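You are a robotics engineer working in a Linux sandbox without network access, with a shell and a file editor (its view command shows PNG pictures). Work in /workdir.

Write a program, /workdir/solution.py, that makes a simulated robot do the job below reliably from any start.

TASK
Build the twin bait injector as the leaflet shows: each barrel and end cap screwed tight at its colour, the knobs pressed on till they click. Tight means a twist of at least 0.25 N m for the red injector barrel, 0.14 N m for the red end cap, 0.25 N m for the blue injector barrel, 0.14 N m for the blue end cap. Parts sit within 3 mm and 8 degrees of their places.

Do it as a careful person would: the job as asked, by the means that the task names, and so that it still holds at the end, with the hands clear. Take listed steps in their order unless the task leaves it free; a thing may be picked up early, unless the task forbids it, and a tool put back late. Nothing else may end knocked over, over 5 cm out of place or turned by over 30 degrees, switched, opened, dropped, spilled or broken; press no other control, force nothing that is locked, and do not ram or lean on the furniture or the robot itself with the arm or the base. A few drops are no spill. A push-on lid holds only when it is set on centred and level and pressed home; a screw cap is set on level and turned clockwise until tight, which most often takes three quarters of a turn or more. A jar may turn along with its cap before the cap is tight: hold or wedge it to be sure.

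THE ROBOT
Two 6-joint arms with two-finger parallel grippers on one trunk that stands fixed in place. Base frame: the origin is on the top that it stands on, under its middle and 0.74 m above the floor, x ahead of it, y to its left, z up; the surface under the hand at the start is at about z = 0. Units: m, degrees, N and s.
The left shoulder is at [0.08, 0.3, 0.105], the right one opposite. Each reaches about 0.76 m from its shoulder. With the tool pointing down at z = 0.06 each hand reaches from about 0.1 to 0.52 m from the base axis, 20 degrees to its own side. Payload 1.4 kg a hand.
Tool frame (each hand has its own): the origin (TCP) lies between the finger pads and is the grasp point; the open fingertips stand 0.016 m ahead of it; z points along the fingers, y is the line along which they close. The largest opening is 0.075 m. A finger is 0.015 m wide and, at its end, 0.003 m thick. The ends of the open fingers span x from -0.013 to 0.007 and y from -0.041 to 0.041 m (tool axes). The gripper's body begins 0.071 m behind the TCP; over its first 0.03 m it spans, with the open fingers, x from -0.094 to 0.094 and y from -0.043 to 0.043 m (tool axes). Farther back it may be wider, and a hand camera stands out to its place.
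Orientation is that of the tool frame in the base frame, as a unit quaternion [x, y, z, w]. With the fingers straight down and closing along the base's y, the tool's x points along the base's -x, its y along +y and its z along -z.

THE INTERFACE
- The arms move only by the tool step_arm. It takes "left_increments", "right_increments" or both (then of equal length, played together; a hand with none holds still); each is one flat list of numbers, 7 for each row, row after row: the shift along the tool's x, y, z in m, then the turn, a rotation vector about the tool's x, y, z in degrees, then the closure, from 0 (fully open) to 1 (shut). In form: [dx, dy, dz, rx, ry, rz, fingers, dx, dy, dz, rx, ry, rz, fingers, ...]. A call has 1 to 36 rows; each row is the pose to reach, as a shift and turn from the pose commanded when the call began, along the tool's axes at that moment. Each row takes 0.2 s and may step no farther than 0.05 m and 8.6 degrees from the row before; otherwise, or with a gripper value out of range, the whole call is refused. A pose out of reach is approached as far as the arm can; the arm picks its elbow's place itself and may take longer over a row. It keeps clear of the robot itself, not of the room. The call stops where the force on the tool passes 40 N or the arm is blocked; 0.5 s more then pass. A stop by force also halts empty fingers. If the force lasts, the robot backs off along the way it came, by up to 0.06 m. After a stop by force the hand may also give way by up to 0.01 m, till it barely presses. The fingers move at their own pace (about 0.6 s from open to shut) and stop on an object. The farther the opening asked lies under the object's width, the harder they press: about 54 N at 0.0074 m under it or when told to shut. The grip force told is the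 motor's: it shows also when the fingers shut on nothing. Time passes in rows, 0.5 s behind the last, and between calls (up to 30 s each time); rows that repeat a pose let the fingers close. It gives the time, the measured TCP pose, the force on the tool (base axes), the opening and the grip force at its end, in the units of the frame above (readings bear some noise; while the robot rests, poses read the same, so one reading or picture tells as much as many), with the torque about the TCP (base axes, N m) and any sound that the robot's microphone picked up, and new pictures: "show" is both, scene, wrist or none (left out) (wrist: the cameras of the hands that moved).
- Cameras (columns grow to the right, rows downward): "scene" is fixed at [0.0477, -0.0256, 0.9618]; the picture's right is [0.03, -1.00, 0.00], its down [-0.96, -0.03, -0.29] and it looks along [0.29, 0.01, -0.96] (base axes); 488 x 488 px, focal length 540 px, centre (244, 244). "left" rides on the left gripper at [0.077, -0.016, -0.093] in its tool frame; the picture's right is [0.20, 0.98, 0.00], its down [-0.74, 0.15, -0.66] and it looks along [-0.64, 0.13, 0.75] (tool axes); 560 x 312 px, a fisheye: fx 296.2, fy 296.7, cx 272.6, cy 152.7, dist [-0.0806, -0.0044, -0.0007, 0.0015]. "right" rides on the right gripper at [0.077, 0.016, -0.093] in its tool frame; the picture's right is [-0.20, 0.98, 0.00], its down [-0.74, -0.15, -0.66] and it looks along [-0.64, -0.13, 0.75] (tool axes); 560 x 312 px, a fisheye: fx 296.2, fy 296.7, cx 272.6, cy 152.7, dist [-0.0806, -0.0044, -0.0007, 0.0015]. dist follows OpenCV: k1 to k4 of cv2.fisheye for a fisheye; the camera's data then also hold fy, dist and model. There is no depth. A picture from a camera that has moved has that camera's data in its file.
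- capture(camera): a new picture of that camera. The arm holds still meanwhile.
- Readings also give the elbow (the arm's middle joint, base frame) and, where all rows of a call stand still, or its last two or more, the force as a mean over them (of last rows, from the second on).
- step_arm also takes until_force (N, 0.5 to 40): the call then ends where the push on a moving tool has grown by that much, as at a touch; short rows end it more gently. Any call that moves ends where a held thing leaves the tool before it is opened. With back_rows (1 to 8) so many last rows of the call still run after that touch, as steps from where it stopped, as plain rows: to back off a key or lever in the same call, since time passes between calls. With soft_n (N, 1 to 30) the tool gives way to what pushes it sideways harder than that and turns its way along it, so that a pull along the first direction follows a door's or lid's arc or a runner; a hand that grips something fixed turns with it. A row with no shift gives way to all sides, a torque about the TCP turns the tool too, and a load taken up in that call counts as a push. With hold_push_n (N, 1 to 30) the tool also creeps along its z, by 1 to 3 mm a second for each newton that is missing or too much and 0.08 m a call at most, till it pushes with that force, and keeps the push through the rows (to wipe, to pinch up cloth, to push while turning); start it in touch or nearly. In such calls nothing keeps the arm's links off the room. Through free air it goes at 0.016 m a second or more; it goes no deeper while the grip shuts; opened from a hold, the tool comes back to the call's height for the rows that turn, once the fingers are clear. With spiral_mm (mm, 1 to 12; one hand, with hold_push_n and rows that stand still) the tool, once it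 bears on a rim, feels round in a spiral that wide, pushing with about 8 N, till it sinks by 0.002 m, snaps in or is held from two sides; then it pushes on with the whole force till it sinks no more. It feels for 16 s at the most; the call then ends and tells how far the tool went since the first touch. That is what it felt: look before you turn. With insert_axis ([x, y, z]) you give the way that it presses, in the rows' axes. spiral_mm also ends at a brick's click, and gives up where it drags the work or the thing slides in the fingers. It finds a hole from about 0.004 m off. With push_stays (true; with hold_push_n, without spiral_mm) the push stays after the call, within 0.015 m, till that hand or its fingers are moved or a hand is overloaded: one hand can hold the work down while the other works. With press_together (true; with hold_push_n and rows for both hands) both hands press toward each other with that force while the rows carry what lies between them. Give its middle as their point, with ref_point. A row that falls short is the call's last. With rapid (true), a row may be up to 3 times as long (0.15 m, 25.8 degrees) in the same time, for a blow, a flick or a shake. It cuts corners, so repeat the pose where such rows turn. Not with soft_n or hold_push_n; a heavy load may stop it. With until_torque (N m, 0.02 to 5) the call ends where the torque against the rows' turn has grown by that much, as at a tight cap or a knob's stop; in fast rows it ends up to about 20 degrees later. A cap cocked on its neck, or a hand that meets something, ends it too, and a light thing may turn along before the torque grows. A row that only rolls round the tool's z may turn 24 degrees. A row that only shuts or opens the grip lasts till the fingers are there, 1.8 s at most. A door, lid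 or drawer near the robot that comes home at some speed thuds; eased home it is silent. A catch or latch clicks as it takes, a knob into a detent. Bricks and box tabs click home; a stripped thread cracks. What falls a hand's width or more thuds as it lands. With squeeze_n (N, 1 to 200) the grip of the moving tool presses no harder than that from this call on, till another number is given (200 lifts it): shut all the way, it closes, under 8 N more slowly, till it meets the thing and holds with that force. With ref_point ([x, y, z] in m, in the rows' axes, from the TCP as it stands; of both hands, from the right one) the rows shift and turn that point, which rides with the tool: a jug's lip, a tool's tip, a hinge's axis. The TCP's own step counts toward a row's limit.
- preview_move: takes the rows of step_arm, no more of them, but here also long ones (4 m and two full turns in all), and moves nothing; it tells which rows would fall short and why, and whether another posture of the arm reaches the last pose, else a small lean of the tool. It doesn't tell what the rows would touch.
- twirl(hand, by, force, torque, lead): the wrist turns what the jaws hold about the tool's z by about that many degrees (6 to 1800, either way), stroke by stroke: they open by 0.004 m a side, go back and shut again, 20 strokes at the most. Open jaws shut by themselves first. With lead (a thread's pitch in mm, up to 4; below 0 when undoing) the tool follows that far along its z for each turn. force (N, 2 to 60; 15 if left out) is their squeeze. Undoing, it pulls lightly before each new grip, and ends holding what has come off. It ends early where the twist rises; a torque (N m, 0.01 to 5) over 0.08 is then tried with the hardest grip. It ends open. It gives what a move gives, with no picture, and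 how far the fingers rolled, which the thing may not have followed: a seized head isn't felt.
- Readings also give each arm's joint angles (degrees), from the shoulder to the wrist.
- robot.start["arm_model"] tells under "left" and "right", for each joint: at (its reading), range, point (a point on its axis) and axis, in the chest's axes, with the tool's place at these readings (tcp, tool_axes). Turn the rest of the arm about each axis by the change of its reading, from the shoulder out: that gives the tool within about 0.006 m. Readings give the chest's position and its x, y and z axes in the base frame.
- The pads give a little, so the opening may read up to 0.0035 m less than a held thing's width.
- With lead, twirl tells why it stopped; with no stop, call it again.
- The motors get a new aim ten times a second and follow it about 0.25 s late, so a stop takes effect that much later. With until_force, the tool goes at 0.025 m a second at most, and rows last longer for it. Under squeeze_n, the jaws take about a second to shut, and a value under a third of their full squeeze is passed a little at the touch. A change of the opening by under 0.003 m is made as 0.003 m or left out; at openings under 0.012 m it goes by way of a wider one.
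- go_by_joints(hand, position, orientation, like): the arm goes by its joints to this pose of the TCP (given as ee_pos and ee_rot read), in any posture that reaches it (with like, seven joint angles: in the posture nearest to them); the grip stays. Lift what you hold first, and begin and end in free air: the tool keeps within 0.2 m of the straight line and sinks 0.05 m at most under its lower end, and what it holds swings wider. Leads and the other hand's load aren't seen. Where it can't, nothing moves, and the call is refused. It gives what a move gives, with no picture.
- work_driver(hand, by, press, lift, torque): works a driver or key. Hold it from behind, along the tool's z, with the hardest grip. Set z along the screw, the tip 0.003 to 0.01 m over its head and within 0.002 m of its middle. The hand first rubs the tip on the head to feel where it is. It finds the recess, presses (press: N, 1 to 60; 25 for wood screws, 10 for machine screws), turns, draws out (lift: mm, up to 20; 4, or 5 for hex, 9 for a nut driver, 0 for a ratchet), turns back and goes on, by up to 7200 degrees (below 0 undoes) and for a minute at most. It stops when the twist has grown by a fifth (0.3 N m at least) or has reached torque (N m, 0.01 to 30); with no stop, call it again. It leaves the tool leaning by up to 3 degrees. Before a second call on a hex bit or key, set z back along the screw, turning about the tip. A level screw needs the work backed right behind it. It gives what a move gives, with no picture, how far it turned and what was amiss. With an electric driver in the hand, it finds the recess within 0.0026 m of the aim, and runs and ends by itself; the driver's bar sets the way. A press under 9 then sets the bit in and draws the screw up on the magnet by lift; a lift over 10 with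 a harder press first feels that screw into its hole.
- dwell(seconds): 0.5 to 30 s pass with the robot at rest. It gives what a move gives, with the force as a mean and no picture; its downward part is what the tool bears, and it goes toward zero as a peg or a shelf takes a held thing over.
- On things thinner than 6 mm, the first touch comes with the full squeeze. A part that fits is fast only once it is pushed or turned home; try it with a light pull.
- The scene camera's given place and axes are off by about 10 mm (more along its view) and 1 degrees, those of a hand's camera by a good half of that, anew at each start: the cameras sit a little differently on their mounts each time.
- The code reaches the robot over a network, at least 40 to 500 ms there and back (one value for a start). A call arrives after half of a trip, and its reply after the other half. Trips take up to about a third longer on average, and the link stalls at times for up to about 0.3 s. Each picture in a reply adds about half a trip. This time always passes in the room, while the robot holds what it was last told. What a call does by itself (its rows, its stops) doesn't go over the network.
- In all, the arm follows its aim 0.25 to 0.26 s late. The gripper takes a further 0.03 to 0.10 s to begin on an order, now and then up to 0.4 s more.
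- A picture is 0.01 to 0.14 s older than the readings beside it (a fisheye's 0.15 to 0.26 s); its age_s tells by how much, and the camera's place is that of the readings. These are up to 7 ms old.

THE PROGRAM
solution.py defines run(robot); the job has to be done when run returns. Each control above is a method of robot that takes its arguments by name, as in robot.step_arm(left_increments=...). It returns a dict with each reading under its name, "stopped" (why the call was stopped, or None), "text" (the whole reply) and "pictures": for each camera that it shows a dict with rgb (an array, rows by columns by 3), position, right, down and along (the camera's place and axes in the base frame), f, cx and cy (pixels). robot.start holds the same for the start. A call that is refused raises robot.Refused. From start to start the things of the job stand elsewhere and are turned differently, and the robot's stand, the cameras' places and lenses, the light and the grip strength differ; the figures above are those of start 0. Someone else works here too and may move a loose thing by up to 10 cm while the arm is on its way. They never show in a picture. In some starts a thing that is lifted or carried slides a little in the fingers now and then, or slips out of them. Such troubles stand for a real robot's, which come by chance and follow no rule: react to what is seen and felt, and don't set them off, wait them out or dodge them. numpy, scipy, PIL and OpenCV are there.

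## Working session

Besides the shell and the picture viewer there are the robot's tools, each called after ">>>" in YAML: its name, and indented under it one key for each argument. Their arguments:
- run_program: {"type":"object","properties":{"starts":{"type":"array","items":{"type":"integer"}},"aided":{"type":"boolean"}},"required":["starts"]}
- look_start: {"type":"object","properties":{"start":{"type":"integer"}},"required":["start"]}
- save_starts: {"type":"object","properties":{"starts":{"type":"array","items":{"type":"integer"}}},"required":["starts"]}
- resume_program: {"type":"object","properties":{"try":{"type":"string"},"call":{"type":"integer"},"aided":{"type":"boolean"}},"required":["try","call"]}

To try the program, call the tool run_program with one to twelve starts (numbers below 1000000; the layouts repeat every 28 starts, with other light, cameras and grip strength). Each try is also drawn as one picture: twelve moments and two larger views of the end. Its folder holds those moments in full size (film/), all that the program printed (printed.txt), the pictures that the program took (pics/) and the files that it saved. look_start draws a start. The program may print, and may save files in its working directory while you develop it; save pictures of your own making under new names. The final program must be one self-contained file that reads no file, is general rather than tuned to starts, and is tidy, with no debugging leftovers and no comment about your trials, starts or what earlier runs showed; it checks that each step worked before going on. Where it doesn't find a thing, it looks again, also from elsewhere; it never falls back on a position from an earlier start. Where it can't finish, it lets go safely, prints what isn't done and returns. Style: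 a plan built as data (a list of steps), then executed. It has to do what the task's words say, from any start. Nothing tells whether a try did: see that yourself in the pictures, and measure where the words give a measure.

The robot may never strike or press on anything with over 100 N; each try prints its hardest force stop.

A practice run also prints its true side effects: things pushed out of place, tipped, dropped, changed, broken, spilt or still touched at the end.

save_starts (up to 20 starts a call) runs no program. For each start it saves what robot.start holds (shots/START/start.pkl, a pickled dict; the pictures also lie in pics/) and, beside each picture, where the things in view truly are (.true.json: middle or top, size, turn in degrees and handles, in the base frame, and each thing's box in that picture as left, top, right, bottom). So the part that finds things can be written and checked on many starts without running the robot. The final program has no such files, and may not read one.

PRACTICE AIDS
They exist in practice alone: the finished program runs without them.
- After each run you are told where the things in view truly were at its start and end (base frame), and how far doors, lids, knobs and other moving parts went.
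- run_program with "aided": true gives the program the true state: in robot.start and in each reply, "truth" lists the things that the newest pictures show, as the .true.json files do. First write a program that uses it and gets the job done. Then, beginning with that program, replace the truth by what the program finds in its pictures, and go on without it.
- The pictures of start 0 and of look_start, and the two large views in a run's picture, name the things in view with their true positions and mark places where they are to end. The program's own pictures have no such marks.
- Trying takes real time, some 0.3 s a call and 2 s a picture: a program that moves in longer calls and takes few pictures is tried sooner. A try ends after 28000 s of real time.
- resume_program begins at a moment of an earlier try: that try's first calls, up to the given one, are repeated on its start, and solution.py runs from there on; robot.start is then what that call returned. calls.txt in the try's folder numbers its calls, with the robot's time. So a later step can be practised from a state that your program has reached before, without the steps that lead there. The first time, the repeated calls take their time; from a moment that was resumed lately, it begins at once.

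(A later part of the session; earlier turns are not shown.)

View /workdir/v/a.png

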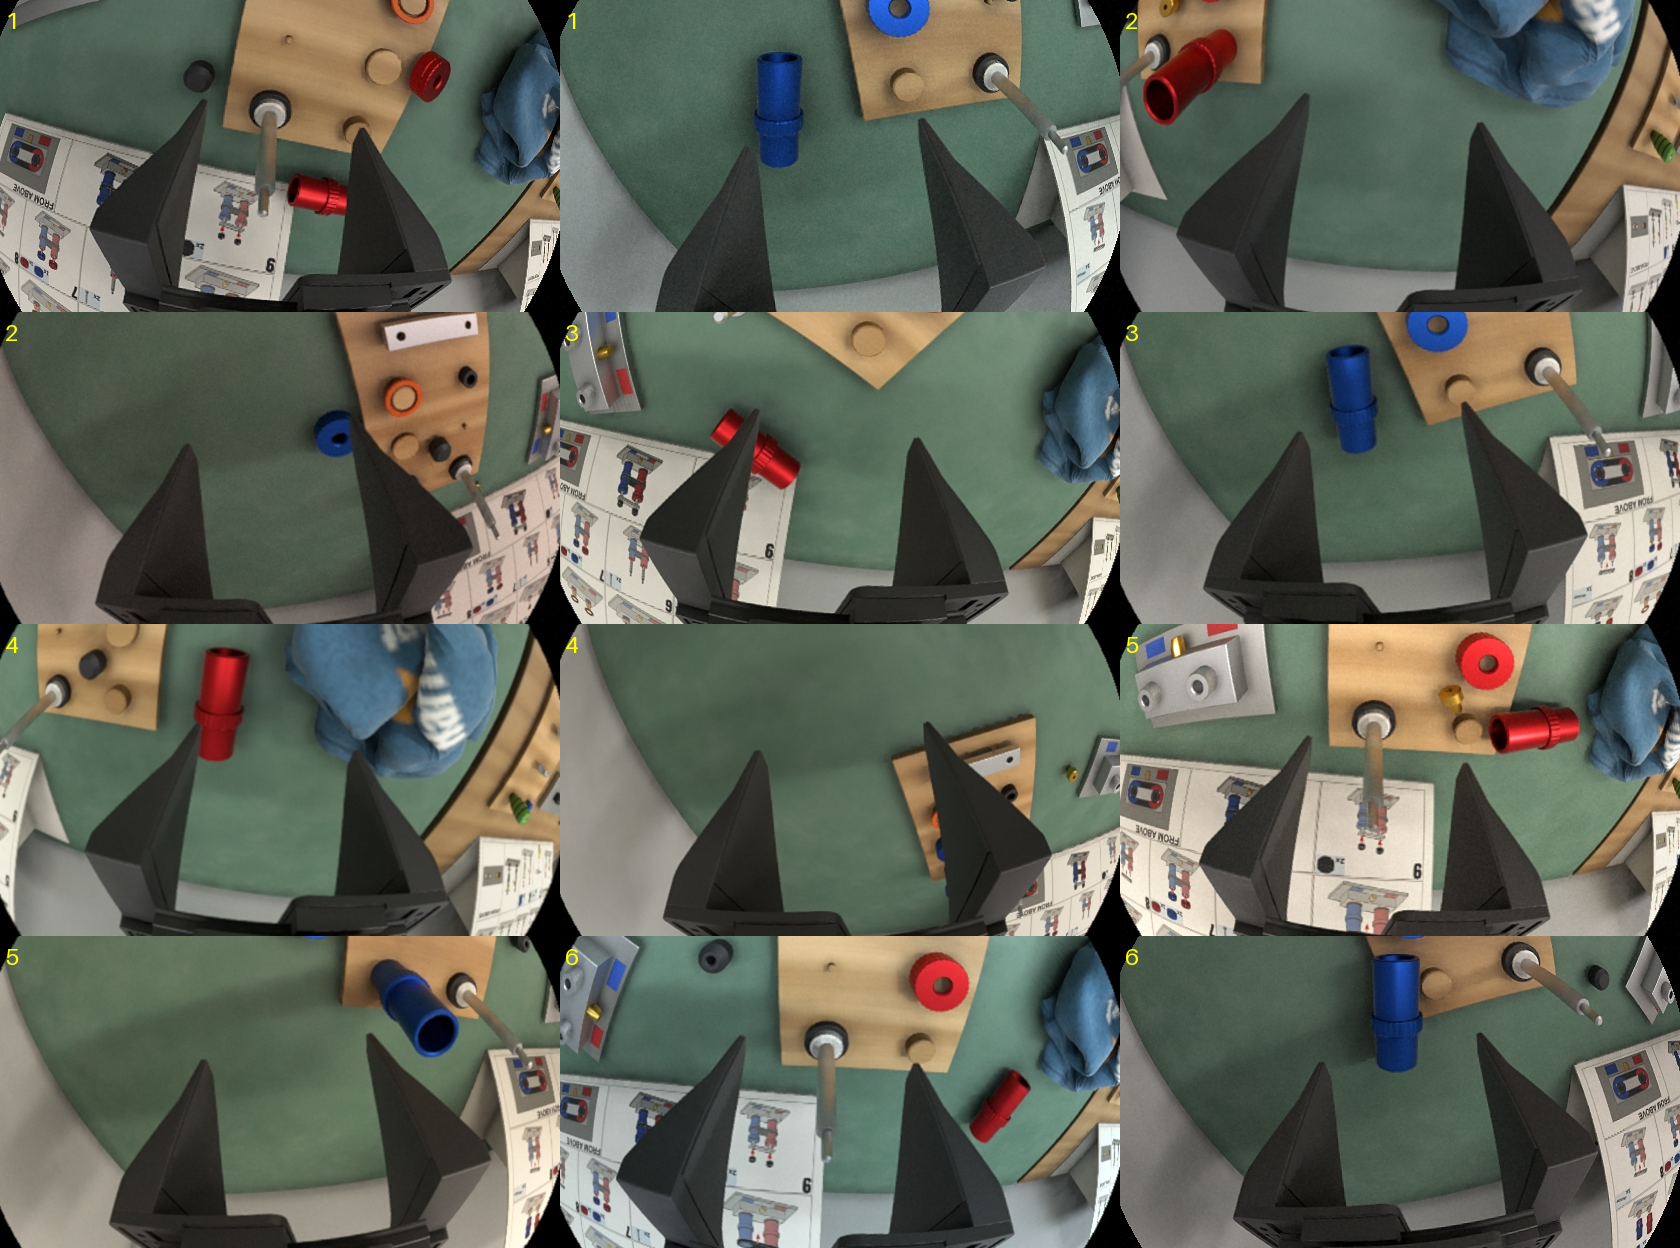

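```bash
cd /workdir; python3 - <<'E'
import json,collections,pickle,numpy as np
np.set_printoptions(precision=4,suppress=True,linewidth=200)
from scipy.spatial.transform import Rotation as Rot
for s in range(27):
    for c in ['scene','left','right']:
        for t in json.load(open(f'/workdir/shots/{s}/pics/000_{c}.true.json'))['things']:
            if 'size' not in t: print(s,c,t)
for s in range(27):
    d=pickle.load(open(f'shots/{s}/start.pkl','rb'))
    p=d['pictures']
    print(s,p['scene']['position'],p['scene']['f'],p['scene']['rgb'].shape,p['left']['rgb'].shape,d['left_ee_pos'],d['right_ee_pos'],d['chest position'])
for s in range(27):
    d=pickle.load(open(f'shots/{s}/start.pkl','rb'))
    p=d['pictures']
    for h in ['left','right']:
        R=Rot.from_quat(d[h+'_ee_rot']).as_matrix(); c=p[h]
        if h=='left' or s<4: print(s,h,R.T@(c['position']-d[h+'_ee_pos']),R.T@c['right'],R.T@c['along'],c['f'],c['fy'],c['cx'],c['cy'],c['dist'])
E
```

```text
2 scene {'name': 'blue t-shirt', 'centre': [0.304, 0.387, 0.03], 'corners': [[0.183, 0.382, 0.013], [0.324, 0.293, 0.002], [0.409, 0.419, 0.007], [0.345, 0.503, 0.01]], 'top_z': 0.099, 'own_corners': [[0.338, 0.5, 0.003], [0.246, 0.392, 0.002], [0.261, 0.378, 0.014], [0.379, 0.426, 0.001]], 'lies_open': 0.19, 'neck': [0.275, 0.324, 0.005], 'box': [0, 370, 92, 484]}
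2 left {'name': 'blue t-shirt', 'centre': [0.304, 0.387, 0.03], 'corners': [[0.183, 0.382, 0.013], [0.324, 0.293, 0.002], [0.409, 0.419, 0.007], [0.345, 0.503, 0.01]], 'top_z': 0.099, 'own_corners': [[0.338, 0.5, 0.003], [0.246, 0.392, 0.002], [0.261, 0.378, 0.014], [0.379, 0.426, 0.001]], 'lies_open': 0.19, 'neck': [0.275, 0.324, 0.005], 'box': [281, -147, 562, 126]}
2 right {'name': 'blue t-shirt', 'centre': [0.304, 0.387, 0.03], 'corners': [[0.183, 0.382, 0.013], [0.324, 0.293, 0.002], [0.409, 0.419, 0.007], [0.345, 0.503, 0.01]], 'top_z': 0.099, 'own_corners': [[0.338, 0.5, 0.003], [0.246, 0.392, 0.002], [0.261, 0.378, 0.014], [0.379, 0.426, 0.001]], 'lies_open': 0.19, 'neck': [0.275, 0.324, 0.005]}
4 scene {'name': 'blue t-shirt', 'centre': [0.354, 0.387, 0.03], 'corners': [[0.233, 0.382, 0.013], [0.374, 0.293, 0.002], [0.459, 0.419, 0.007], [0.395, 0.503, 0.01]], 'top_z': 0.099, 'own_corners': [[0.388, 0.5, 0.003], [0.296, 0.392, 0.002], [0.311, 0.378, 0.014], [0.429, 0.426, 0.001]], 'lies_open': 0.19, 'neck': [0.325, 0.324, 0.005], 'box': [24, 330, 90, 439]}
4 left {'name': 'blue t-shirt', 'centre': [0.354, 0.387, 0.03], 'corners': [[0.233, 0.382, 0.013], [0.374, 0.293, 0.002], [0.459, 0.419, 0.007], [0.395, 0.503, 0.01]], 'top_z': 0.099, 'own_corners': [[0.388, 0.5, 0.003], [0.296, 0.392, 0.002], [0.311, 0.378, 0.014], [0.429, 0.426, 0.001]], 'lies_open': 0.19, 'neck': [0.325, 0.324, 0.005], 'box': [280, -119, 518, 156]}
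4 right {'name': 'blue t-shirt', 'centre': [0.354, 0.387, 0.03], 'corners': [[0.233, 0.382, 0.013], [0.374, 0.293, 0.002], [0.459, 0.419, 0.007], [0.395, 0.503, 0.01]], 'top_z': 0.099, 'own_corners': [[0.388, 0.5, 0.003], [0.296, 0.392, 0.002], [0.311, 0.378, 0.014], [0.429, 0.426, 0.001]], 'lies_open': 0.19, 'neck': [0.325, 0.324, 0.005]}
13 scene {'name': 'blue t-shirt', 'centre': [0.354, 0.387, 0.03], 'corners': [[0.233, 0.382, 0.013], [0.374, 0.293, 0.002], [0.459, 0.419, 0.007], [0.395, 0.503, 0.01]], 'top_z': 0.099, 'own_corners': [[0.388, 0.5, 0.003], [0.296, 0.392, 0.002], [0.311, 0.378, 0.014], [0.429, 0.426, 0.001]], 'lies_open': 0.19, 'neck': [0.325, 0.324, 0.005], 'box': [0, 378, 63, 488]}
13 left {'name': 'blue t-shirt', 'centre': [0.354, 0.387, 0.03], 'corners': [[0.233, 0.382, 0.013], [0.374, 0.293, 0.002], [0.459, 0.419, 0.007], [0.395, 0.503, 0.01]], 'top_z': 0.099, 'own_corners': [[0.388, 0.5, 0.003], [0.296, 0.392, 0.002], [0.311, 0.378, 0.014], [0.429, 0.426, 0.001]], 'lies_open': 0.19, 'neck': [0.325, 0.324, 0.005], 'box': [261, -125, 514, 161]}
13 right {'name': 'blue t-shirt', 'centre': [0.354, 0.387, 0.03], 'corners': [[0.233, 0.382, 0.013], [0.374, 0.293, 0.002], [0.459, 0.419, 0.007], [0.395, 0.503, 0.01]], 'top_z': 0.099, 'own_corners': [[0.388, 0.5, 0.003], [0.296, 0.392, 0.002], [0.311, 0.378, 0.014], [0.429, 0.426, 0.001]], 'lies_open': 0.19, 'neck': [0.325, 0.324, 0.005]}
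14 scene {'name': 'blue t-shirt', 'centre': [0.354, 0.387, 0.03], 'corners': [[0.233, 0.382, 0.013], [0.374, 0.293, 0.002], [0.459, 0.419, 0.007], [0.395, 0.503, 0.01]], 'top_z': 0.099, 'own_corners': [[0.388, 0.5, 0.003], [0.296, 0.392, 0.002], [0.311, 0.378, 0.014], [0.429, 0.426, 0.001]], 'lies_open': 0.19, 'neck': [0.325, 0.324, 0.005], 'box': [78, 126, 160, 184]}
14 left {'name': 'blue t-shirt', 'centre': [0.354, 0.387, 0.03], 'corners': [[0.233, 0.382, 0.013], [0.374, 0.293, 0.002], [0.459, 0.419, 0.007], [0.395, 0.503, 0.01]], 'top_z': 0.099, 'own_corners': [[0.388, 0.5, 0.003], [0.296, 0.392, 0.002], [0.311, 0.378, 0.014], [0.429, 0.426, 0.001]], 'lies_open': 0.19, 'neck': [0.325, 0.324, 0.005], 'box': [263, -130, 513, 150]}
14 right {'name': 'blue t-shirt', 'centre': [0.354, 0.387, 0.03], 'corners': [[0.233, 0.382, 0.013], [0.374, 0.293, 0.002], [0.459, 0.419, 0.007], [0.395, 0.503, 0.01]], 'top_z': 0.099, 'own_corners': [[0.388, 0.5, 0.003], [0.296, 0.392, 0.002], [0.311, 0.378, 0.014], [0.429, 0.426, 0.001]], 'lies_open': 0.19, 'neck': [0.325, 0.324, 0.005]}
15 scene {'name': 'blue t-shirt', 'centre': [0.354, 0.387, 0.03], 'corners': [[0.233, 0.382, 0.013], [0.374, 0.293, 0.002], [0.459, 0.419, 0.007], [0.395, 0.503, 0.01]], 'top_z': 0.099, 'own_corners': [[0.388, 0.5, 0.003], [0.296, 0.392, 0.002], [0.311, 0.378, 0.014], [0.429, 0.426, 0.001]], 'lies_open': 0.19, 'neck': [0.325, 0.324, 0.005], 'box': [0, 465, 73, 488]}
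15 left {'name': 'blue t-shirt', 'centre': [0.354, 0.387, 0.03], 'corners': [[0.233, 0.382, 0.013], [0.374, 0.293, 0.002], [0.459, 0.419, 0.007], [0.395, 0.503, 0.01]], 'top_z': 0.099, 'own_corners': [[0.388, 0.5, 0.003], [0.296, 0.392, 0.002], [0.311, 0.378, 0.014], [0.429, 0.426, 0.001]], 'lies_open': 0.19, 'neck': [0.325, 0.324, 0.005], 'box': [277, -139, 532, 145]}
15 right {'name': 'blue t-shirt', 'centre': [0.354, 0.387, 0.03], 'corners': [[0.233, 0.382, 0.013], [0.374, 0.293, 0.002], [0.459, 0.419, 0.007], [0.395, 0.503, 0.01]], 'top_z': 0.099, 'own_corners': [[0.388, 0.5, 0.003], [0.296, 0.392, 0.002], [0.311, 0.378, 0.014], [0.429, 0.426, 0.001]], 'lies_open': 0.19, 'neck': [0.325, 0.324, 0.005]}
0 [ 0.0477 -0.0256  0.9618] 539.5 (488, 488, 3) (312, 560, 3) [0.3974, 0.2939, 0.118] [0.3977, -0.2943, 0.1255] [0.0001, 0.0, 0.105]
1 [0.0748 0.8787 0.3478] 517.3 (488, 488, 3) (312, 560, 3) [0.3971, 0.2931, 0.1174] [0.3975, -0.2945, 0.1249] [0.0001, 0.0001, 0.1049]
2 [-0.1766  0.3846  0.7983] 454.7 (488, 488, 3) (312, 560, 3) [0.3982, 0.295, 0.1121] [0.1853, -0.5281, 0.1252] [0.0, -0.0002, 0.105]
3 [-0.0725  1.1825  0.4025] 670.4 (488, 488, 3) (312, 560, 3) [0.3966, 0.2941, 0.1191] [0.3973, -0.2948, 0.1259] [-0.0, 0.0, 0.105]
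4 [0.1091 0.098  1.0098] 520.9 (488, 488, 3) (312, 560, 3) [0.3971, 0.2943, 0.1176] [0.1852, -0.528, 0.125] [0.0001, 0.0, 0.105]
5 [-0.3904  1.1389  1.2303] 670.4 (488, 488, 3) (312, 560, 3) [0.3977, 0.2943, 0.1174] [0.398, -0.2944, 0.1257] [-0.0002, -0.0, 0.105]
6 [0.0189 0.9661 0.3325] 479.4 (488, 488, 3) (312, 560, 3) [0.3975, 0.2942, 0.1179] [0.3981, -0.2948, 0.1257] [-0.0002, -0.0, 0.105]
7 [-0.7383  0.9528  1.0216] 670.4 (488, 488, 3) (312, 560, 3) [0.397, 0.2935, 0.1175] [0.3978, -0.2946, 0.1248] [0.0001, 0.0, 0.105]
8 [-0.0116  0.6636  1.147 ] 670.4 (488, 488, 3) (312, 560, 3) [0.3974, 0.2939, 0.1179] [0.3979, -0.2956, 0.1256] [-0.0, 0.0, 0.1049]
9 [ 0.0662 -0.0209  1.0814] 563.6 (488, 488, 3) (312, 560, 3) [0.3976, 0.2937, 0.1172] [0.3976, -0.2943, 0.125] [0.0, -0.0001, 0.1051]
10 [-0.0929 -0.0481  1.0509] 539.4 (488, 488, 3) (312, 560, 3) [0.3987, 0.2944, 0.12] [0.3971, -0.2942, 0.1259] [-0.0, 0.0, 0.1049]
11 [-0.6079  1.3102  0.4492] 670.4 (488, 488, 3) (312, 560, 3) [0.3973, 0.2938, 0.1176] [0.3977, -0.2941, 0.1245] [-0.0001, 0.0, 0.105]
12 [-0.2596  0.7419  0.956 ] 670.4 (488, 488, 3) (312, 560, 3) [0.3972, 0.2936, 0.1181] [0.3981, -0.2951, 0.125] [0.0001, 0.0001, 0.1051]
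13 [-0.1006  0.2697  0.9043] 477.8 (488, 488, 3) (312, 560, 3) [0.3971, 0.2946, 0.1098] [0.1865, -0.5275, 0.124] [0.0001, 0.0, 0.1049]
14 [-0.1832 -0.5572  0.8058] 510.7 (488, 488, 3) (312, 560, 3) [0.3977, 0.2939, 0.1175] [0.2039, -0.5186, 0.1248] [-0.0, -0.0001, 0.1048]
15 [0.0321 0.3784 0.8611] 565.9 (488, 488, 3) (312, 560, 3) [0.3967, 0.2943, 0.1168] [0.1855, -0.5272, 0.1246] [0.0, 0.0, 0.1049]
16 [0.0308 0.0163 0.998 ] 517.2 (488, 488, 3) (312, 560, 3) [0.3967, 0.2941, 0.1176] [0.3977, -0.2939, 0.1252] [-0.0001, -0.0003, 0.1049]
17 [0.0892 0.7381 0.3794] 637.6 (488, 488, 3) (312, 560, 3) [0.3972, 0.2939, 0.1173] [0.3971, -0.2946, 0.1251] [0.0, 0.0001, 0.105]
18 [0.0156 0.1166 0.9927] 444.3 (488, 488, 3) (312, 560, 3) [0.3983, 0.294, 0.1177] [0.3981, -0.2947, 0.1249] [-0.0, 0.0001, 0.105]
19 [ 0.0161 -0.0766  1.092 ] 523.4 (488, 488, 3) (312, 560, 3) [0.3981, 0.2941, 0.1167] [0.3978, -0.2944, 0.1245] [0.0001, -0.0, 0.1049]
20 [-0.1325  0.8505  0.9862] 634.5 (488, 488, 3) (312, 560, 3) [0.3967, 0.2933, 0.1172] [0.3975, -0.2948, 0.125] [-0.0002, 0.0001, 0.1051]
21 [-0.3487  0.9611  1.3169] 670.4 (488, 488, 3) (312, 560, 3) [0.3977, 0.2941, 0.1191] [0.3972, -0.2936, 0.1257] [-0.0002, 0.0, 0.105]
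22 [-0.0061 -0.0682  0.9606] 553.6 (488, 488, 3) (312, 560, 3) [0.3974, 0.2941, 0.1179] [0.3982, -0.2954, 0.1255] [0.0, -0.0002, 0.1051]
23 [-0.014   0.0345  1.0212] 385.1 (488, 488, 3) (312, 560, 3) [0.3972, 0.2936, 0.1174] [0.2066, -0.5173, 0.1246] [0.0001, -0.0, 0.1049]
24 [-0.0291 -0.0339  1.0185] 536.8 (488, 488, 3) (312, 560, 3) [0.3981, 0.2943, 0.1166] [0.3979, -0.2939, 0.1246] [0.0, 0.0, 0.105]
25 [-0.1976 -0.4036  0.8078] 584.2 (488, 488, 3) (312, 560, 3) [0.3974, 0.2936, 0.1174] [0.3979, -0.295, 0.1248] [-0.0002, 0.0002, 0.1047]
26 [ 0.0528 -0.0356  1.0177] 496.4 (488, 488, 3) (312, 560, 3) [0.3975, 0.2942, 0.1103] [0.3981, -0.2943, 0.1251] [0.0, 0.0001, 0.1049]
0 left [ 0.0773 -0.0158 -0.0942] [ 0.2019  0.9794 -0.0005] [-0.6428  0.1329  0.7544] 296.2 296.7 272.6 152.7 [-0.0806 -0.0044 -0.0007  0.0015]
0 right [ 0.0775  0.0155 -0.0938] [-0.2016  0.9795 -0.0002] [-0.6425 -0.1321  0.7548] 296.2 296.7 272.6 152.7 [-0.0806 -0.0044 -0.0007  0.0015]
1 left [ 0.0776 -0.0163 -0.0941] [ 0.2025  0.9793 -0.0022] [-0.6443  0.1349  0.7528] 296.2 296.7 272.6 152.7 [-0.0806 -0.0044 -0.0007  0.0015]
1 right [ 0.0774  0.0154 -0.0937] [-0.2024  0.9793 -0.0016] [-0.6439 -0.1318  0.7537] 296.2 296.7 272.6 152.7 [-0.0806 -0.0044 -0.0007  0.0015]
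2 left [ 0.0779 -0.016  -0.0939] [0.2015 0.9795 0.0011] [-0.6443  0.1317  0.7534] 296.2 296.7 272.6 152.7 [-0.0806 -0.0044 -0.0007  0.0015]
2 right [ 0.0774  0.0156 -0.094 ] [-0.2043  0.9789  0.0015] [-0.6427 -0.1353  0.7541] 296.2 296.7 272.6 152.7 [-0.0806 -0.0044 -0.0007  0.0015]
3 left [ 0.0774 -0.0161 -0.0938] [ 0.2006  0.9797 -0.001 ] [-0.6437  0.1326  0.7537] 296.2 296.7 272.6 152.7 [-0.0806 -0.0044 -0.0007  0.0015]
3 right [ 0.0777  0.0156 -0.094 ] [-0.2024  0.9793 -0.0015] [-0.6425 -0.1316  0.7548] 296.2 296.7 272.6 152.7 [-0.0806 -0.0044 -0.0007  0.0015]
4 left [ 0.0776 -0.0159 -0.0939] [ 0.2028  0.9792 -0.0003] [-0.6425  0.1333  0.7545] 296.2 296.7 272.6 152.7 [-0.0806 -0.0044 -0.0007  0.0015]
5 left [ 0.0775 -0.016  -0.0939] [0.2027 0.9793 0.0001] [-0.6409  0.1326  0.7561] 296.2 296.7 272.6 152.7 [-0.0806 -0.0044 -0.0007  0.0015]
6 left [ 0.0773 -0.0161 -0.0941] [0.2024 0.9794 0.0008] [-0.6428  0.1322  0.7546] 296.2 296.7 272.6 152.7 [-0.0806 -0.0044 -0.0007  0.0015]
7 left [ 0.0784 -0.0163 -0.0931] [ 0.2044  0.9789 -0.0005] [-0.6433  0.1346  0.7537] 296.2 296.7 272.6 152.7 [-0.0806 -0.0044 -0.0007  0.0015]
8 left [ 0.0775 -0.0157 -0.0941] [0.2021 0.9793 0.0015] [-0.645   0.132   0.7527] 296.2 296.7 272.6 152.7 [-0.0806 -0.0044 -0.0007  0.0015]
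9 left [ 0.0777 -0.016  -0.0938] [ 0.2007  0.9797 -0.0004] [-0.6448  0.1324  0.7527] 296.2 296.7 272.6 152.7 [-0.0806 -0.0044 -0.0007  0.0015]
10 left [ 0.0777 -0.0158 -0.0936] [0.2039 0.979  0.0027] [-0.6436  0.132   0.7539] 296.2 296.7 272.6 152.7 [-0.0806 -0.0044 -0.0007  0.0015]
11 left [ 0.0776 -0.0162 -0.0938] [0.2016 0.9795 0.0006] [-0.6429  0.1318  0.7545] 296.2 296.7 272.6 152.7 [-0.0806 -0.0044 -0.0007  0.0015]
12 left [ 0.0775 -0.016  -0.094 ] [0.2011 0.9795 0.0016] [-0.6439  0.131   0.7538] 296.2 296.7 272.6 152.7 [-0.0806 -0.0044 -0.0007  0.0015]
13 left [ 0.0776 -0.016  -0.0939] [0.2032 0.9792 0.0008] [-0.6432  0.1328  0.754 ] 296.2 296.7 272.6 152.7 [-0.0806 -0.0044 -0.0007  0.0015]
14 left [ 0.0775 -0.0154 -0.0941] [0.2025 0.9794 0.0002] [-0.6446  0.1331  0.7529] 296.2 296.7 272.6 152.7 [-0.0806 -0.0044 -0.0007  0.0015]
15 left [ 0.0776 -0.0158 -0.0941] [ 0.2029  0.9792 -0.0012] [-0.6438  0.1342  0.7534] 296.2 296.7 272.6 152.7 [-0.0806 -0.0044 -0.0007  0.0015]
16 left [ 0.0774 -0.0158 -0.094 ] [ 0.2024  0.9793 -0.0005] [-0.6434  0.1333  0.7538] 296.2 296.7 272.6 152.7 [-0.0806 -0.0044 -0.0007  0.0015]
17 left [ 0.0774 -0.016  -0.0939] [ 0.2021  0.9794 -0.001 ] [-0.6435  0.1335  0.7537] 296.2 296.7 272.6 152.7 [-0.0806 -0.0044 -0.0007  0.0015]
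18 left [ 0.0773 -0.0158 -0.0942] [0.2011 0.9795 0.0007] [-0.6425  0.1313  0.755 ] 296.2 296.7 272.6 152.7 [-0.0806 -0.0044 -0.0007  0.0015]
19 left [ 0.0779 -0.0161 -0.094 ] [0.2011 0.9795 0.0003] [-0.6445  0.1321  0.7531] 296.2 296.7 272.6 152.7 [-0.0806 -0.0044 -0.0007  0.0015]
20 left [ 0.078  -0.0163 -0.0934] [0.2036 0.9791 0.0009] [-0.643   0.133   0.7542] 296.2 296.7 272.6 152.7 [-0.0806 -0.0044 -0.0007  0.0015]
21 left [ 0.0776 -0.0158 -0.094 ] [ 0.2039  0.979  -0.0003] [-0.6421  0.134   0.7549] 296.2 296.7 272.6 152.7 [-0.0806 -0.0044 -0.0007  0.0015]
22 left [ 0.0774 -0.0162 -0.0941] [0.2052 0.9787 0.0001] [-0.6421  0.1346  0.7547] 296.2 296.7 272.6 152.7 [-0.0806 -0.0044 -0.0007  0.0015]
23 left [ 0.0775 -0.0161 -0.0935] [ 0.2017  0.9794 -0.0001] [-0.6426  0.1324  0.7547] 296.2 296.7 272.6 152.7 [-0.0806 -0.0044 -0.0007  0.0015]
24 left [ 0.0777 -0.0161 -0.0941] [0.2026 0.9792 0.001 ] [-0.6433  0.1323  0.754 ] 296.2 296.7 272.6 152.7 [-0.0806 -0.0044 -0.0007  0.0015]
25 left [ 0.0774 -0.016  -0.0938] [0.2023 0.9793 0.002 ] [-0.6434  0.1315  0.7541] 296.2 296.7 272.6 152.7 [-0.0806 -0.0044 -0.0007  0.0015]
26 left [ 0.0774 -0.0159 -0.0941] [ 0.2014  0.9795 -0.0007] [-0.6418  0.1326  0.7553] 296.2 296.7 272.6 152.7 [-0.0806 -0.0044 -0.0007  0.0015]
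```

>>> look_start:
  start: 24

```text
time: 0.0
left_ee_pos: [0.3981, 0.2943, 0.1166]
left_ee_rot: [-0.002, 1.0, -0.006, -0.002]
left_force: [-0.8, -0.5, -0.1]
left_ft_torque: [-0.01, 0.02, 0.0]
left_gripper_width: 0.0749
left_grasp_force: 0.1
left_joint angles: [0.5, 24.8, 0.0, 76.2, 79.2, 89.3, 0.8]
left_elbow: [0.191, 0.2989, 0.345]
right_ee_pos: [0.3979, -0.2939, 0.1246]
right_ee_rot: [0.003, 1.0, 0.007, -0.006]
right_force: [-1.0, -0.6, -0.5]
right_ft_torque: [0.05, -0.03, 0.0]
right_gripper_width: 0.0749
right_grasp_force: 0.1
right_joint angles: [0.5, 25.4, 0.0, 73.7, 81.6, 89.2, 0.9]
right_elbow: [0.193, -0.299, 0.344]
chest position: [0.0, 0.0, 0.105]
chest axes: [[1.0, 0.0, 0.0], [0.0, 1.0, 0.0], [0.0, 0.0, 1.0]]
pictures: runs/003_start24/pics/000_scene.png, runs/003_start24/pics/000_right.png, runs/003_start24/pics/000_left.png
```

```bash
cd /workdir; ls -R runs pics| head -30; python3 -c "
from PIL import Image
im=Image.open('runs/003_start24/pics/000_scene.png'); im.resize((1464,1464),Image.LANCZOS).save('v/a.png')
"
```

```text
pics:

runs:
003_start24

runs/003_start24:
pics

runs/003_start24/pics:
000_left.json
000_left.png
000_right.json
000_right.png
000_scene.json
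000_scene.png
```

View /workdir/v/a.png

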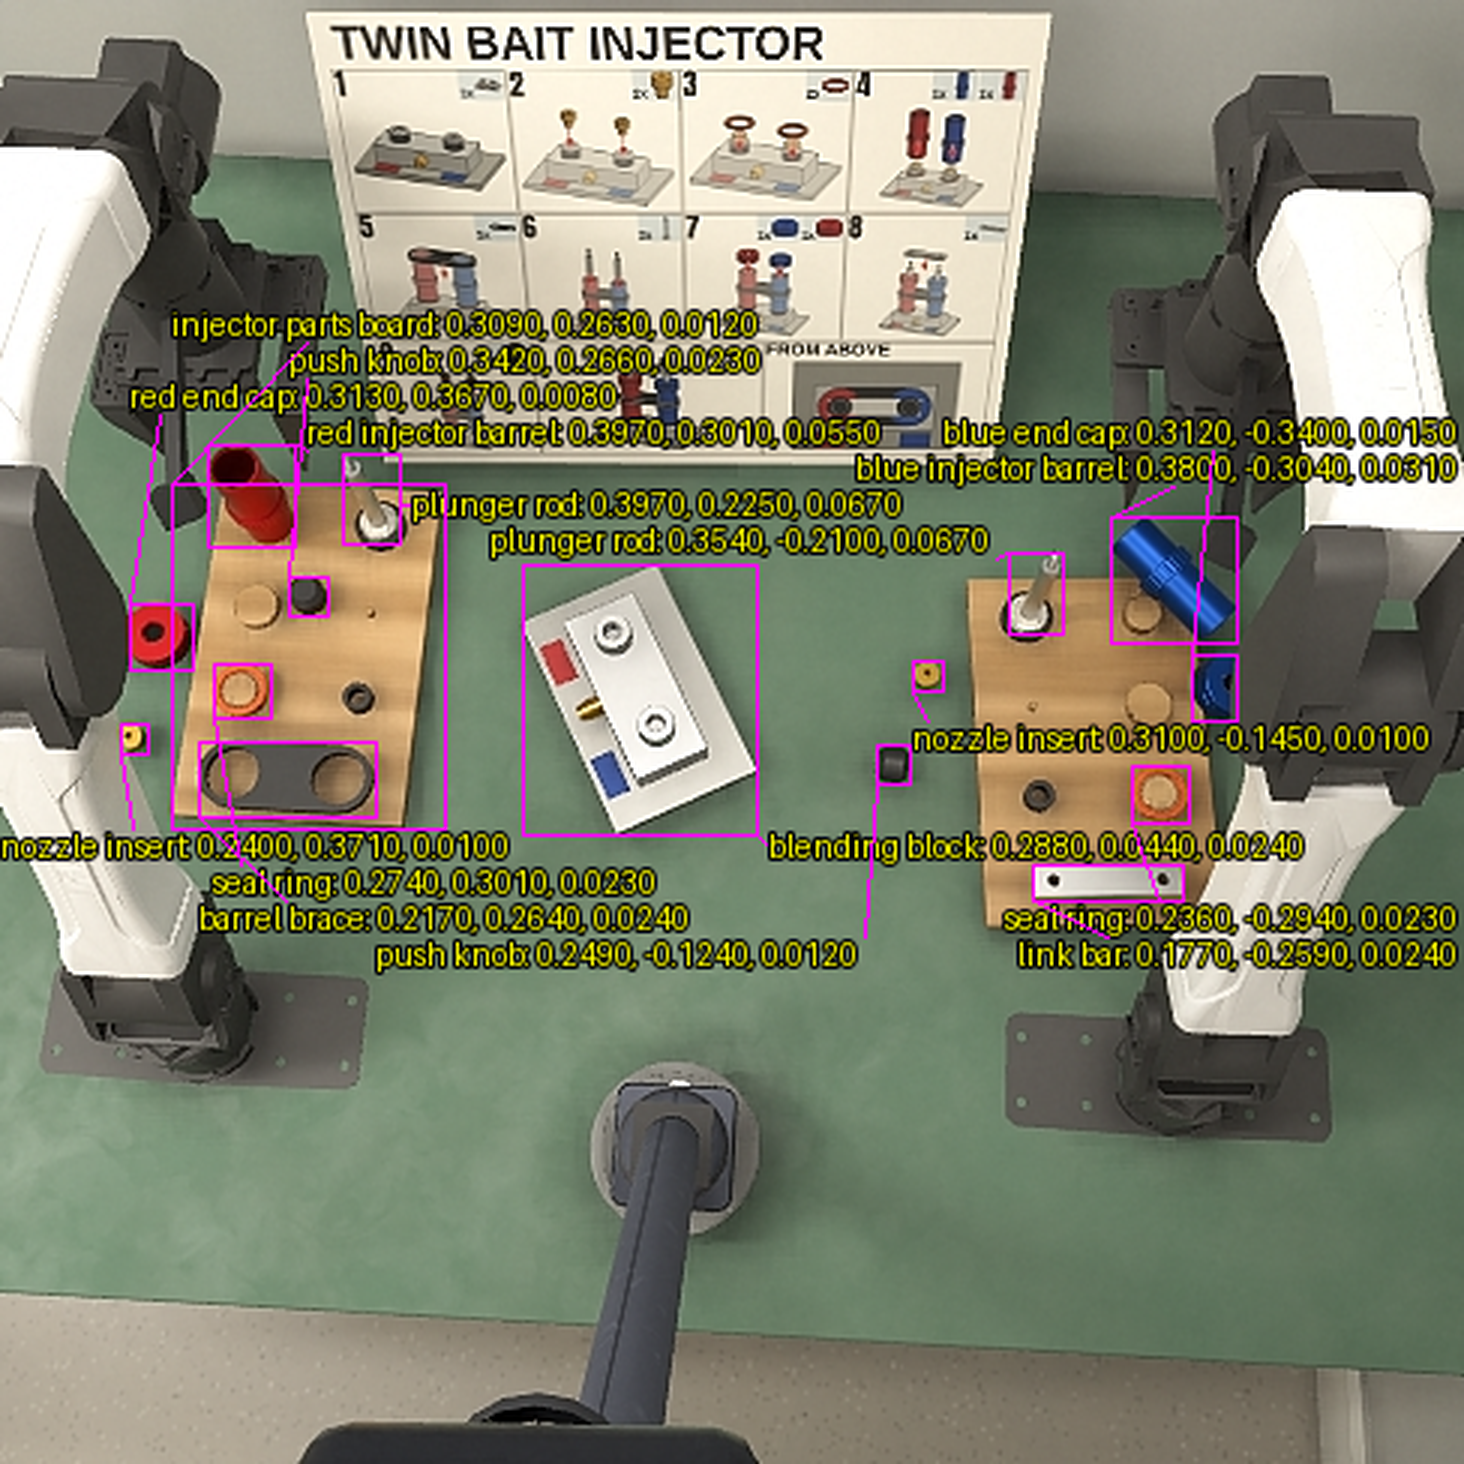

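```bash
mkdir -p /workdir/dev; cd /workdir; cat > dev/logwrap.py <<'E'
import pickle as _pickle, time as _time
class _Log:
    """Development only: records every call and reply."""
    def __init__(self, robot):
        self._r = robot; self.start = robot.start; self.Refused = robot.Refused
        self._f = open('log.pkl', 'wb'); self.n = 0
        _pickle.dump(('start', {}, robot.start), self._f); self._f.flush()
    def note(self, tag, data):
        _pickle.dump(('note', {'tag': tag}, data), self._f); self._f.flush()
    def __getattr__(self, name):
        fn = getattr(self._r, name)
        def call(**kw):
            try:
                out = fn(**kw)
            except self.Refused as e:
                _pickle.dump((name, kw, {'refused': str(e)}), self._f); self._f.flush()
                raise
            self.n += 1
            _pickle.dump((name, kw, out), self._f); self._f.flush()
            return out
        return call
E
cat > dev/exp_base.py <<'E'
import numpy as np, time, os
from scipy.spatial.transform import Rotation as Rot
np.set_printoptions(precision=4, suppress=True, linewidth=200)
DOWN = np.diag([-1., 1., -1.])
def rz(a): return Rot.from_euler('z', a, degrees=True).as_matrix()
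def ry(a): return Rot.from_euler('y', a, degrees=True).as_matrix()
def rx(a): return Rot.from_euler('x', a, degrees=True).as_matrix()
class Ex:
    def __init__(s, robot):
        s.r = robot; s.last = robot.start; s.g = {'left': 0., 'right': 0.}
    def pose(s, h):
        return np.array(s.last[h + '_ee_pos']), Rot.from_quat(s.last[h + '_ee_rot']).as_matrix()
    def rel(s, h, dp, dr=(0, 0, 0), g=None, step=0.03, ang=7., hold=0, **kw):
        dp = np.array(dp, float); dr = np.array(dr, float)
        if g is not None: s.g[h] = g
        n = max(1, int(np.ceil(max(np.linalg.norm(dp) / step, np.linalg.norm(dr) / ang))))
        rows = [list(dp * k / n) + list(dr * k / n) + [s.g[h]] for k in range(1, n + 1)]
        rows += [rows[-1]] * hold
        s.last = s.r.step_arm(**{h + '_increments': [float(v) for r in rows for v in r]}, **kw)
        if s.last['stopped']: print('STOP', s.last['stopped'])
        return s.last
    def go(s, h, p, R, **kw):
        p0, R0 = s.pose(h)
        return s.rel(h, R0.T @ (np.array(p) - p0), Rot.from_matrix(R0.T @ R).as_rotvec(degrees=True), **kw)
    def cap(s, h):
        return s.r.capture(camera=h)
    def thing(s, name, side=None):
        L = [t for t in s.r.start['truth'] if t['name'] == name and (side is None or (t['centre'][1] > 0) == (side == 'left'))]
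        return L[0]
E
cat > dev/e1.py <<'E'
def run(robot):
    robot = _Log(robot); e = Ex(robot)
    print(os.getcwd(), type(robot.start['truth']))
    print(robot.start['truth'])
    t0 = time.time()
    e.go('right', [0.35, -0.3, 0.22], DOWN)
    print(e.last['text']); print(e.last.keys())
    e.go('left', [0.35, 0.3, 0.22], DOWN)
    print(time.time() - t0)
    # leaflet views, hand pitched forward
    for h, y, yaw in [('right', -0.13, 20), ('right', -0.02, 30), ('left', 0.05, -25)]:
        for x, z in [(0.46, 0.2), (0.42, 0.12)]:
            R = rz(yaw) @ ry(-15) @ DOWN
            e.go(h, [x, y, z], R)
            print(h, [x, y, z], e.pose(h)[0], Rot.from_matrix(e.pose(h)[1] @ R.T).as_rotvec(degrees=True), e.last[h + '_force'], time.time() - t0)
            c = e.cap(h)
            print(time.time() - t0)
        e.go(h, [0.35, y, 0.22], R)
        if y != -0.13: e.go(h, [0.35, 0.3 if h == 'left' else -0.3, 0.22], DOWN)
    print(c['text']); print(c.keys())
    for yaw in (-60, -20, 20):
        e.go('left', [0.32, 0.06, 0.2], rz(yaw) @ DOWN)
        e.go('left', [0.32, 0.06, 0.085], rz(yaw) @ DOWN)
        e.cap('left')
    e.go('left', [0.32, 0.06, 0.2], DOWN)
    for p in [(0.30, 0.28, 0.07), (0.38, 0.25, 0.07), (0.41, 0.17, 0.06)]:
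        e.go('left', [p[0], p[1], 0.2], DOWN)
        e.go('left', p, DOWN)
        e.cap('left')
        e.go('left', [p[0], p[1], 0.2], DOWN)
    e.go('left', [0.56, 0.21, 0.2], DOWN)
    e.go('left', [0.56, 0.21, 0.07], DOWN)
    print(e.last['text'])
    e.cap('left')
    e.go('left', [0.5, 0.3, 0.2], DOWN)
    for p in [(0.28, -0.24, 0.07), (0.38, -0.27, 0.07), (0.31, -0.14, 0.05), (0.38, -0.35, 0.05), (0.46, -0.24, 0.16)]:
        e.go('right', [p[0], p[1], 0.2], DOWN)
        e.go('right', p, DOWN)
        e.cap('right')
        e.go('right', [p[0], p[1], 0.2], DOWN)
    print(time.time() - t0)
E
cat dev/logwrap.py dev/exp_base.py dev/e1.py > solution.py
```

```text
(no output)
```

>>> run_program:
  starts: [0]
  aided: true

```text
start 0: the program ran to its end; ended at 90 s after 65 calls; force stops 0; side effects: none; picture: runs/004_start0/film.png
truly, at the start (base frame, m): blending block middle [0.305, 0.053, 0.024], turned -131.0 degrees; nozzle insert middle [0.479, 0.18, 0.01], turned 84.0 degrees; seal ring middle [0.325, 0.31, 0.023], turned -92.0 degrees; plunger rod middle [0.444, 0.229, 0.067], turned -92.0 degrees; barrel brace middle [0.266, 0.274, 0.024], turned -92.0 degrees; nozzle insert middle [0.373, -0.343, 0.01], turned -113.0 degrees; seal ring middle [0.321, -0.278, 0.023], turned -90.0 degrees; plunger rod middle [0.444, -0.202, 0.067], turned -90.0 degrees; link bar middle [0.264, -0.24, 0.024], turned -90.0 degrees; red injector barrel middle [0.562, 0.199, 0.019], turned -35.0 degrees; red end cap middle [0.373, 0.24, 0.02], turned -90.0 degrees; push knob middle [0.405, 0.179, 0.012], turned 174.0 degrees; blue injector barrel middle [0.444, -0.278, 0.055], turned -90.0 degrees; blue end cap middle [0.382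, -0.278, 0.02], turned -90.0 degrees; push knob middle [0.31, -0.14, 0.011], turned -26.0 degrees; injector parts board middle [0.358, 0.271, 0.012], turned -92.0 degrees
truly, at the end (base frame, m): blending block middle [0.305, 0.053, 0.024], turned -131.0 degrees; nozzle insert middle [0.469, 0.17, 0.009], turned 98.0 degrees; seal ring middle [0.325, 0.31, 0.023], turned -92.0 degrees; plunger rod middle [0.452, 0.178, 0.017], turned 59.0 degrees; barrel brace middle [0.266, 0.274, 0.024], turned -92.0 degrees; nozzle insert middle [0.373, -0.343, 0.01], turned -113.0 degrees; seal ring middle [0.321, -0.278, 0.023], turned -90.0 degrees; plunger rod middle [0.444, -0.202, 0.067], turned -90.0 degrees; link bar middle [0.264, -0.24, 0.024], turned -90.0 degrees; red injector barrel middle [0.562, 0.199, 0.019], turned -35.0 degrees; red end cap middle [0.373, 0.24, 0.02], turned -90.0 degrees; push knob middle [0.405, 0.179, 0.012], turned 174.0 degrees; blue injector barrel middle [0.444, -0.278, 0.055], turned -90.0 degrees; blue end cap middle [0.382, -0.278, 0.02], turned -90.0 degrees; push knob middle [0.31, -0.14, 0.011], turned -26.0 degrees; injector parts board middle [0.358, 0.271, 0.012], turned -92.0 degrees
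r); short by 0.013 m and 0.0 degrees)
right joints allow a turn about the tool's z of: [120.0, -120.0]
chest position: [0.0001, 0.0, 0.105]
chest axes: [[1.0, 0.0, 0.0], [0.0, 1.0, 0.0], [0.0, 0.0, 1.0]]
dict_keys(['stopped', 'text', 'time', 'left_ee_pos', 'left_ee_rot', 'left_force', 'left_ft_torque', 'left_gripper_width', 'left_grasp_force', 'left_joint angles', 'left_elbow', 'right_ee_pos', 'right_ee_rot', 'right_force', 'right_ft_torque', 'right_gripper_width', 'right_grasp_force', 'right_joint angles', 'right_elbow', 'right hand out of reach, approached as far as the arm can', "right joints allow a turn about the tool's z of", 'chest position', 'chest axes', 'truth', 'pictures'])
1.1778616905212402
right [0.46, -0.13, 0.2] [ 0.4173 -0.2115  0.1849] [-0.4091  6.0071 -9.0073] [-5.4, -1.3, -3.8] 1.9888792037963867
2.7779664993286133
right [0.42, -0.13, 0.12] [ 0.4163 -0.1342  0.1132] [-1.1919  2.893   0.1395] [2.8, 2.4, 2.2] 3.5160605907440186
4.319015264511108
right [0.46, -0.02, 0.2] [ 0.39   -0.0892  0.2156] [ 1.167  -2.5469 -7.9561] [-3.6, -2.9, -4.4] 5.682839393615723
6.417011260986328
right [0.42, -0.02, 0.12] [ 0.4143 -0.0272  0.1286] [-0.718   0.1751 -0.148 ] [-0.6, -1.5, -0.2] 7.205232381820679
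7.976753234863281
left [0.46, 0.05, 0.2] [0.4066 0.2093 0.1773] [ 1.3232  8.1141 15.2864] [-5.2, 1.7, -3.0] 10.122712135314941
10.926700353622437
left [0.42, 0.05, 0.12] [0.4121 0.0539 0.1209] [ 0.4692  1.9562 -0.0479] [-3.9, 2.4, -2.6] 11.749699115753174
12.427192449569702
taken
dict_keys(['stopped', 'text', 'taken', 'truth', 'pictures'])
time: 59.6
left_ee_pos: [0.4329, 0.1745, 0.1208]
left_ee_rot: [-0.007, 1.0, -0.002, 0.003]
left_force: [-5.8, 1.4, -2.4]
left_ft_torque: [0.01, -0.01, 0.02]
left_gripper_width: 0.075
left_grasp_force: 0.0
left_joint angles: [16.6, 39.0, 0.0, 53.0, 87.5, 89.9, 17.5]
left_elbow: [0.2379, 0.2469, 0.3101]
left hand out of reach, approached as far as the arm can: row 2 (row 2: joint 4 at its end (1 is at the shoulder); short by 0.029 m and 0.0 degrees)
right_ee_pos: [0.3537, -0.1283, 0.2017]
right_ee_rot: [-0.161, 0.983, 0.029, 0.083]
right_force: [1.1, 1.1, 0.4]
right_ft_torque: [0.02, 0.01, 0.01]
right_gripper_width: 0.075
right_grasp_force: 0.0
right_joint angles: [29.0, 18.9, 0.0, 63.7, 87.4, 90.1, 10.4]
right_elbow: [0.152, -0.2489, 0.355]
left joints allow a turn about the tool's z of: [140.0, -100.0]
chest position: [0.0001, 0.0, 0.105]
chest axes: [[1.0, 0.0, 0.0], [0.0, 1.0, 0.0], [0.0, 0.0, 1.0]]
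45.07121253013611
```

```bash
cd /workdir; ls runs/004_start0 runs/004_start0/pics; head -c 3000 runs/004_start0/printed.txt; head -20 runs/004_start0/calls.txt | cut -c1-250
cat > dev/mont.py <<'E'
import sys
from PIL import Image, ImageDraw
def mont(files, out='/workdir/v/a.png', cols=2, scale=1.6, crop=None):
    ims=[]
    for f in files:
        im=Image.open(f).convert('RGB') if isinstance(f,str) else Image.fromarray(f[1])
        if crop: im=im.crop(crop)
        im=im.resize((int(im.width*scale),int(im.height*scale)),Image.LANCZOS)
        ImageDraw.Draw(im).text((4,2),f.split('/')[-1][:-4] if isinstance(f,str) else str(f[0]),fill='yellow',font_size=16)
        ims.append(im)
    w=max(i.width for i in ims); h=max(i.height for i in ims)
    M=Image.new('RGB',(w*cols,h*((len(ims)+cols-1)//cols)))
    for k,im in enumerate(ims): M.paste(im,((k%cols)*w,(k//cols)*h))
    M.save(out)
if __name__=='__main__':
    mont(sys.argv[4:],'/workdir/v/'+sys.argv[1]+'.png',int(sys.argv[2]),float(sys.argv[3]))
E
P=($(ls runs/004_start0/pics/*.png | grep -v 000_)); python3 dev/mont.py a 2 1.7 ${P[@]:0:6};  python3 dev/mont.py b 2 1.7 ${P[@]:6:6}; python3 dev/mont.py c 2 1.7 ${P[@]:12:6}
```

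```text
runs/004_start0:
calls.txt
film
film.png
log.pkl
pics
printed.txt
solution.py

runs/004_start0/pics:
000_left.json
000_left.png
000_right.json
000_right.png
000_scene.json
000_scene.png
004_right.json
004_right.png
007_right.json
007_right.png
010_right.json
010_right.png
013_right.json
013_right.png
018_left.json
018_left.png
020_left.json
020_left.png
026_left.json
026_left.png
030_left.json
030_left.png
034_left.json
034_left.png
039_left.json
039_left.png
044_left.json
044_left.png
049_left.json
049_left.png
054_left.json
054_left.png
059_right.json
059_right.png
064_right.json
064_right.png
069_right.json
069_right.png
074_right.json
074_right.png
078_right.json
078_right.png
/workdir/runs/004_start0 <class 'list'>
[{'name': 'blending block', 'centre': [0.305, 0.053, 0.024], 'size': [0.16, 0.1, 0.048], 'yaw': -131.0, 'tilt': 0, 'foot_top_z': [0.0, 0.048]}, {'name': 'nozzle insert', 'centre': [0.479, 0.18, 0.01], 'size': [0.018, 0.018, 0.019], 'yaw': 84.0, 'tilt': 0, 'foot_top_z': [0.0, 0.019]}, {'name': 'seal ring', 'centre': [0.325, 0.31, 0.023], 'size': [0.036, 0.036, 0.004], 'yaw': -92.0, 'tilt': 0, 'foot_top_z': [0.021, 0.025]}, {'name': 'plunger rod', 'centre': [0.444, 0.229, 0.067], 'size': [0.025, 0.025, 0.11], 'yaw': -92.0, 'tilt': 0, 'foot_top_z': [0.012, 0.122]}, {'name': 'barrel brace', 'centre': [0.266, 0.274, 0.024], 'size': [0.112, 0.044, 0.008], 'yaw': -92.0, 'tilt': 0, 'foot_top_z': [0.02, 0.028]}, {'name': 'nozzle insert', 'centre': [0.373, -0.343, 0.01], 'size': [0.018, 0.018, 0.019], 'yaw': -113.0, 'tilt': 0, 'foot_top_z': [0.0, 0.019]}, {'name': 'seal ring', 'centre': [0.321, -0.278, 0.023], 'size': [0.036, 0.036, 0.004], 'yaw': -90.0, 'tilt': 0, 'foot_top_z': [0.021, 0.025]}, {'name': 'plunger rod', 'centre': [0.444, -0.202, 0.067], 'size':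 [0.025, 0.025, 0.11], 'yaw': -90.0, 'tilt': 0, 'foot_top_z': [0.012, 0.122]}, {'name': 'link bar', 'centre': [0.264, -0.24, 0.024], 'size': [0.092, 0.02, 0.008], 'yaw': -90.0, 'tilt': 0, 'foot_top_z': [0.02, 0.028]}, {'name': 'red injector barrel', 'centre': [0.562, 0.199, 0.019], 'size': [0.039, 0.039, 0.085], 'yaw': -35.0, 'tilt': 94, 'foot_top_z': [-0.009, 0.048]}, {'name': 'red end cap', 'centre': [0.373, 0.24, 0.02], 'size': [0.042, 0.042, 0.016], 'yaw': -90.0, 'tilt': 0, 'foot_top_z': [0.012, 0.028]}, {'name': 'push knob', 'centre': [0.405, 0.179, 0.012], 'size': [0.024, 0.024, 0.021], 'yaw': 174.0, 'tilt': 81, 'foot_top_z': [-0.005, 0.029]}, {'name': 'blue injector barrel', 'centre': [0.444, -0.278, 0.055], 'size': [0.039, 0.039, 0.085], 'yaw': -90.0, 'tilt': 0, 'foot_top_z': [0.012, 0.097]}, {'name': 'blue end cap', 'centre': [0.382, -0.278, 0.02], 'size': [0.042, 0.042, 0.016], 'yaw': -90.0, 'tilt': 0, 'foot_top_z': [0.012, 0.028]}, {'name': 'push knob', 'centre': [0.31, -0.14, 0.011], 'size': [0.024, 0.024, 0.021], 'yaw': -26.0, 'tilt': 0, 'foot_top_z': [0.0, 0.021]}, {'name': 'injector parts board', 'centre': [0.358, 0.271, 0.012], 'size': [0.15, 0.235, 0.024], 'yaw': -92.0, 'tilt': 0, 'foot_top_z': [0.0, 0.024]}]
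time: 1.2
left_ee_pos: [0.3975, 0.2936, 0.118]
left_ee_rot: [-0.001, 1.0, -0.006, -0.001]
left_force: [0.6, 0.0, 0.2]
left_ft_torque: [-0.01, 0.02, -0.01]
left_gripper_width: 0.075
left_grasp_force: 0.0
left_joint angles: [0.6, 24.7, 0.0, 76.0, 79.4, 89.3, 0.8]
left_elbow: [0.1901, 0.2989, 0.3449]
right_ee_pos: [0.3792, -0.2949, 0.1515]
right_ee_rot: [0.002, 1.0, 0.005, -0.011]
right_force: [-0.1, 0.0, -1.3]
right_ft_torque: [0.04, -0.1, -0.08]
right_gripper_width: 0.075
right_grasp_force: 0.0
right_joint angles: [0.5, 22.3, 0.0, 72.0, 87.0, 89.4, 0.7]
right_elbow: [0.18, -0.299, 0.3489]
right hand out of reach, approached as far as the arm1 1.2 s step_arm
2 2.6 s step_arm
3 4.5 s step_arm
4 4.9 s capture
5 6.8 s step_arm
6 7.2 s capture
7 9.4 s step_arm
8 10.9 s step_arm
9 11.4 s capture
10 13.5 s step_arm
11 14.0 s capture
12 15.9 s step_arm
13 17.8 s step_arm
14 19.7 s step_arm
15 20.2 s capture
16 22.5 s step_arm
17 22.9 s capture
18 24.8 s step_arm
19 26.1 s step_arm
20 27.2 s step_arm
```

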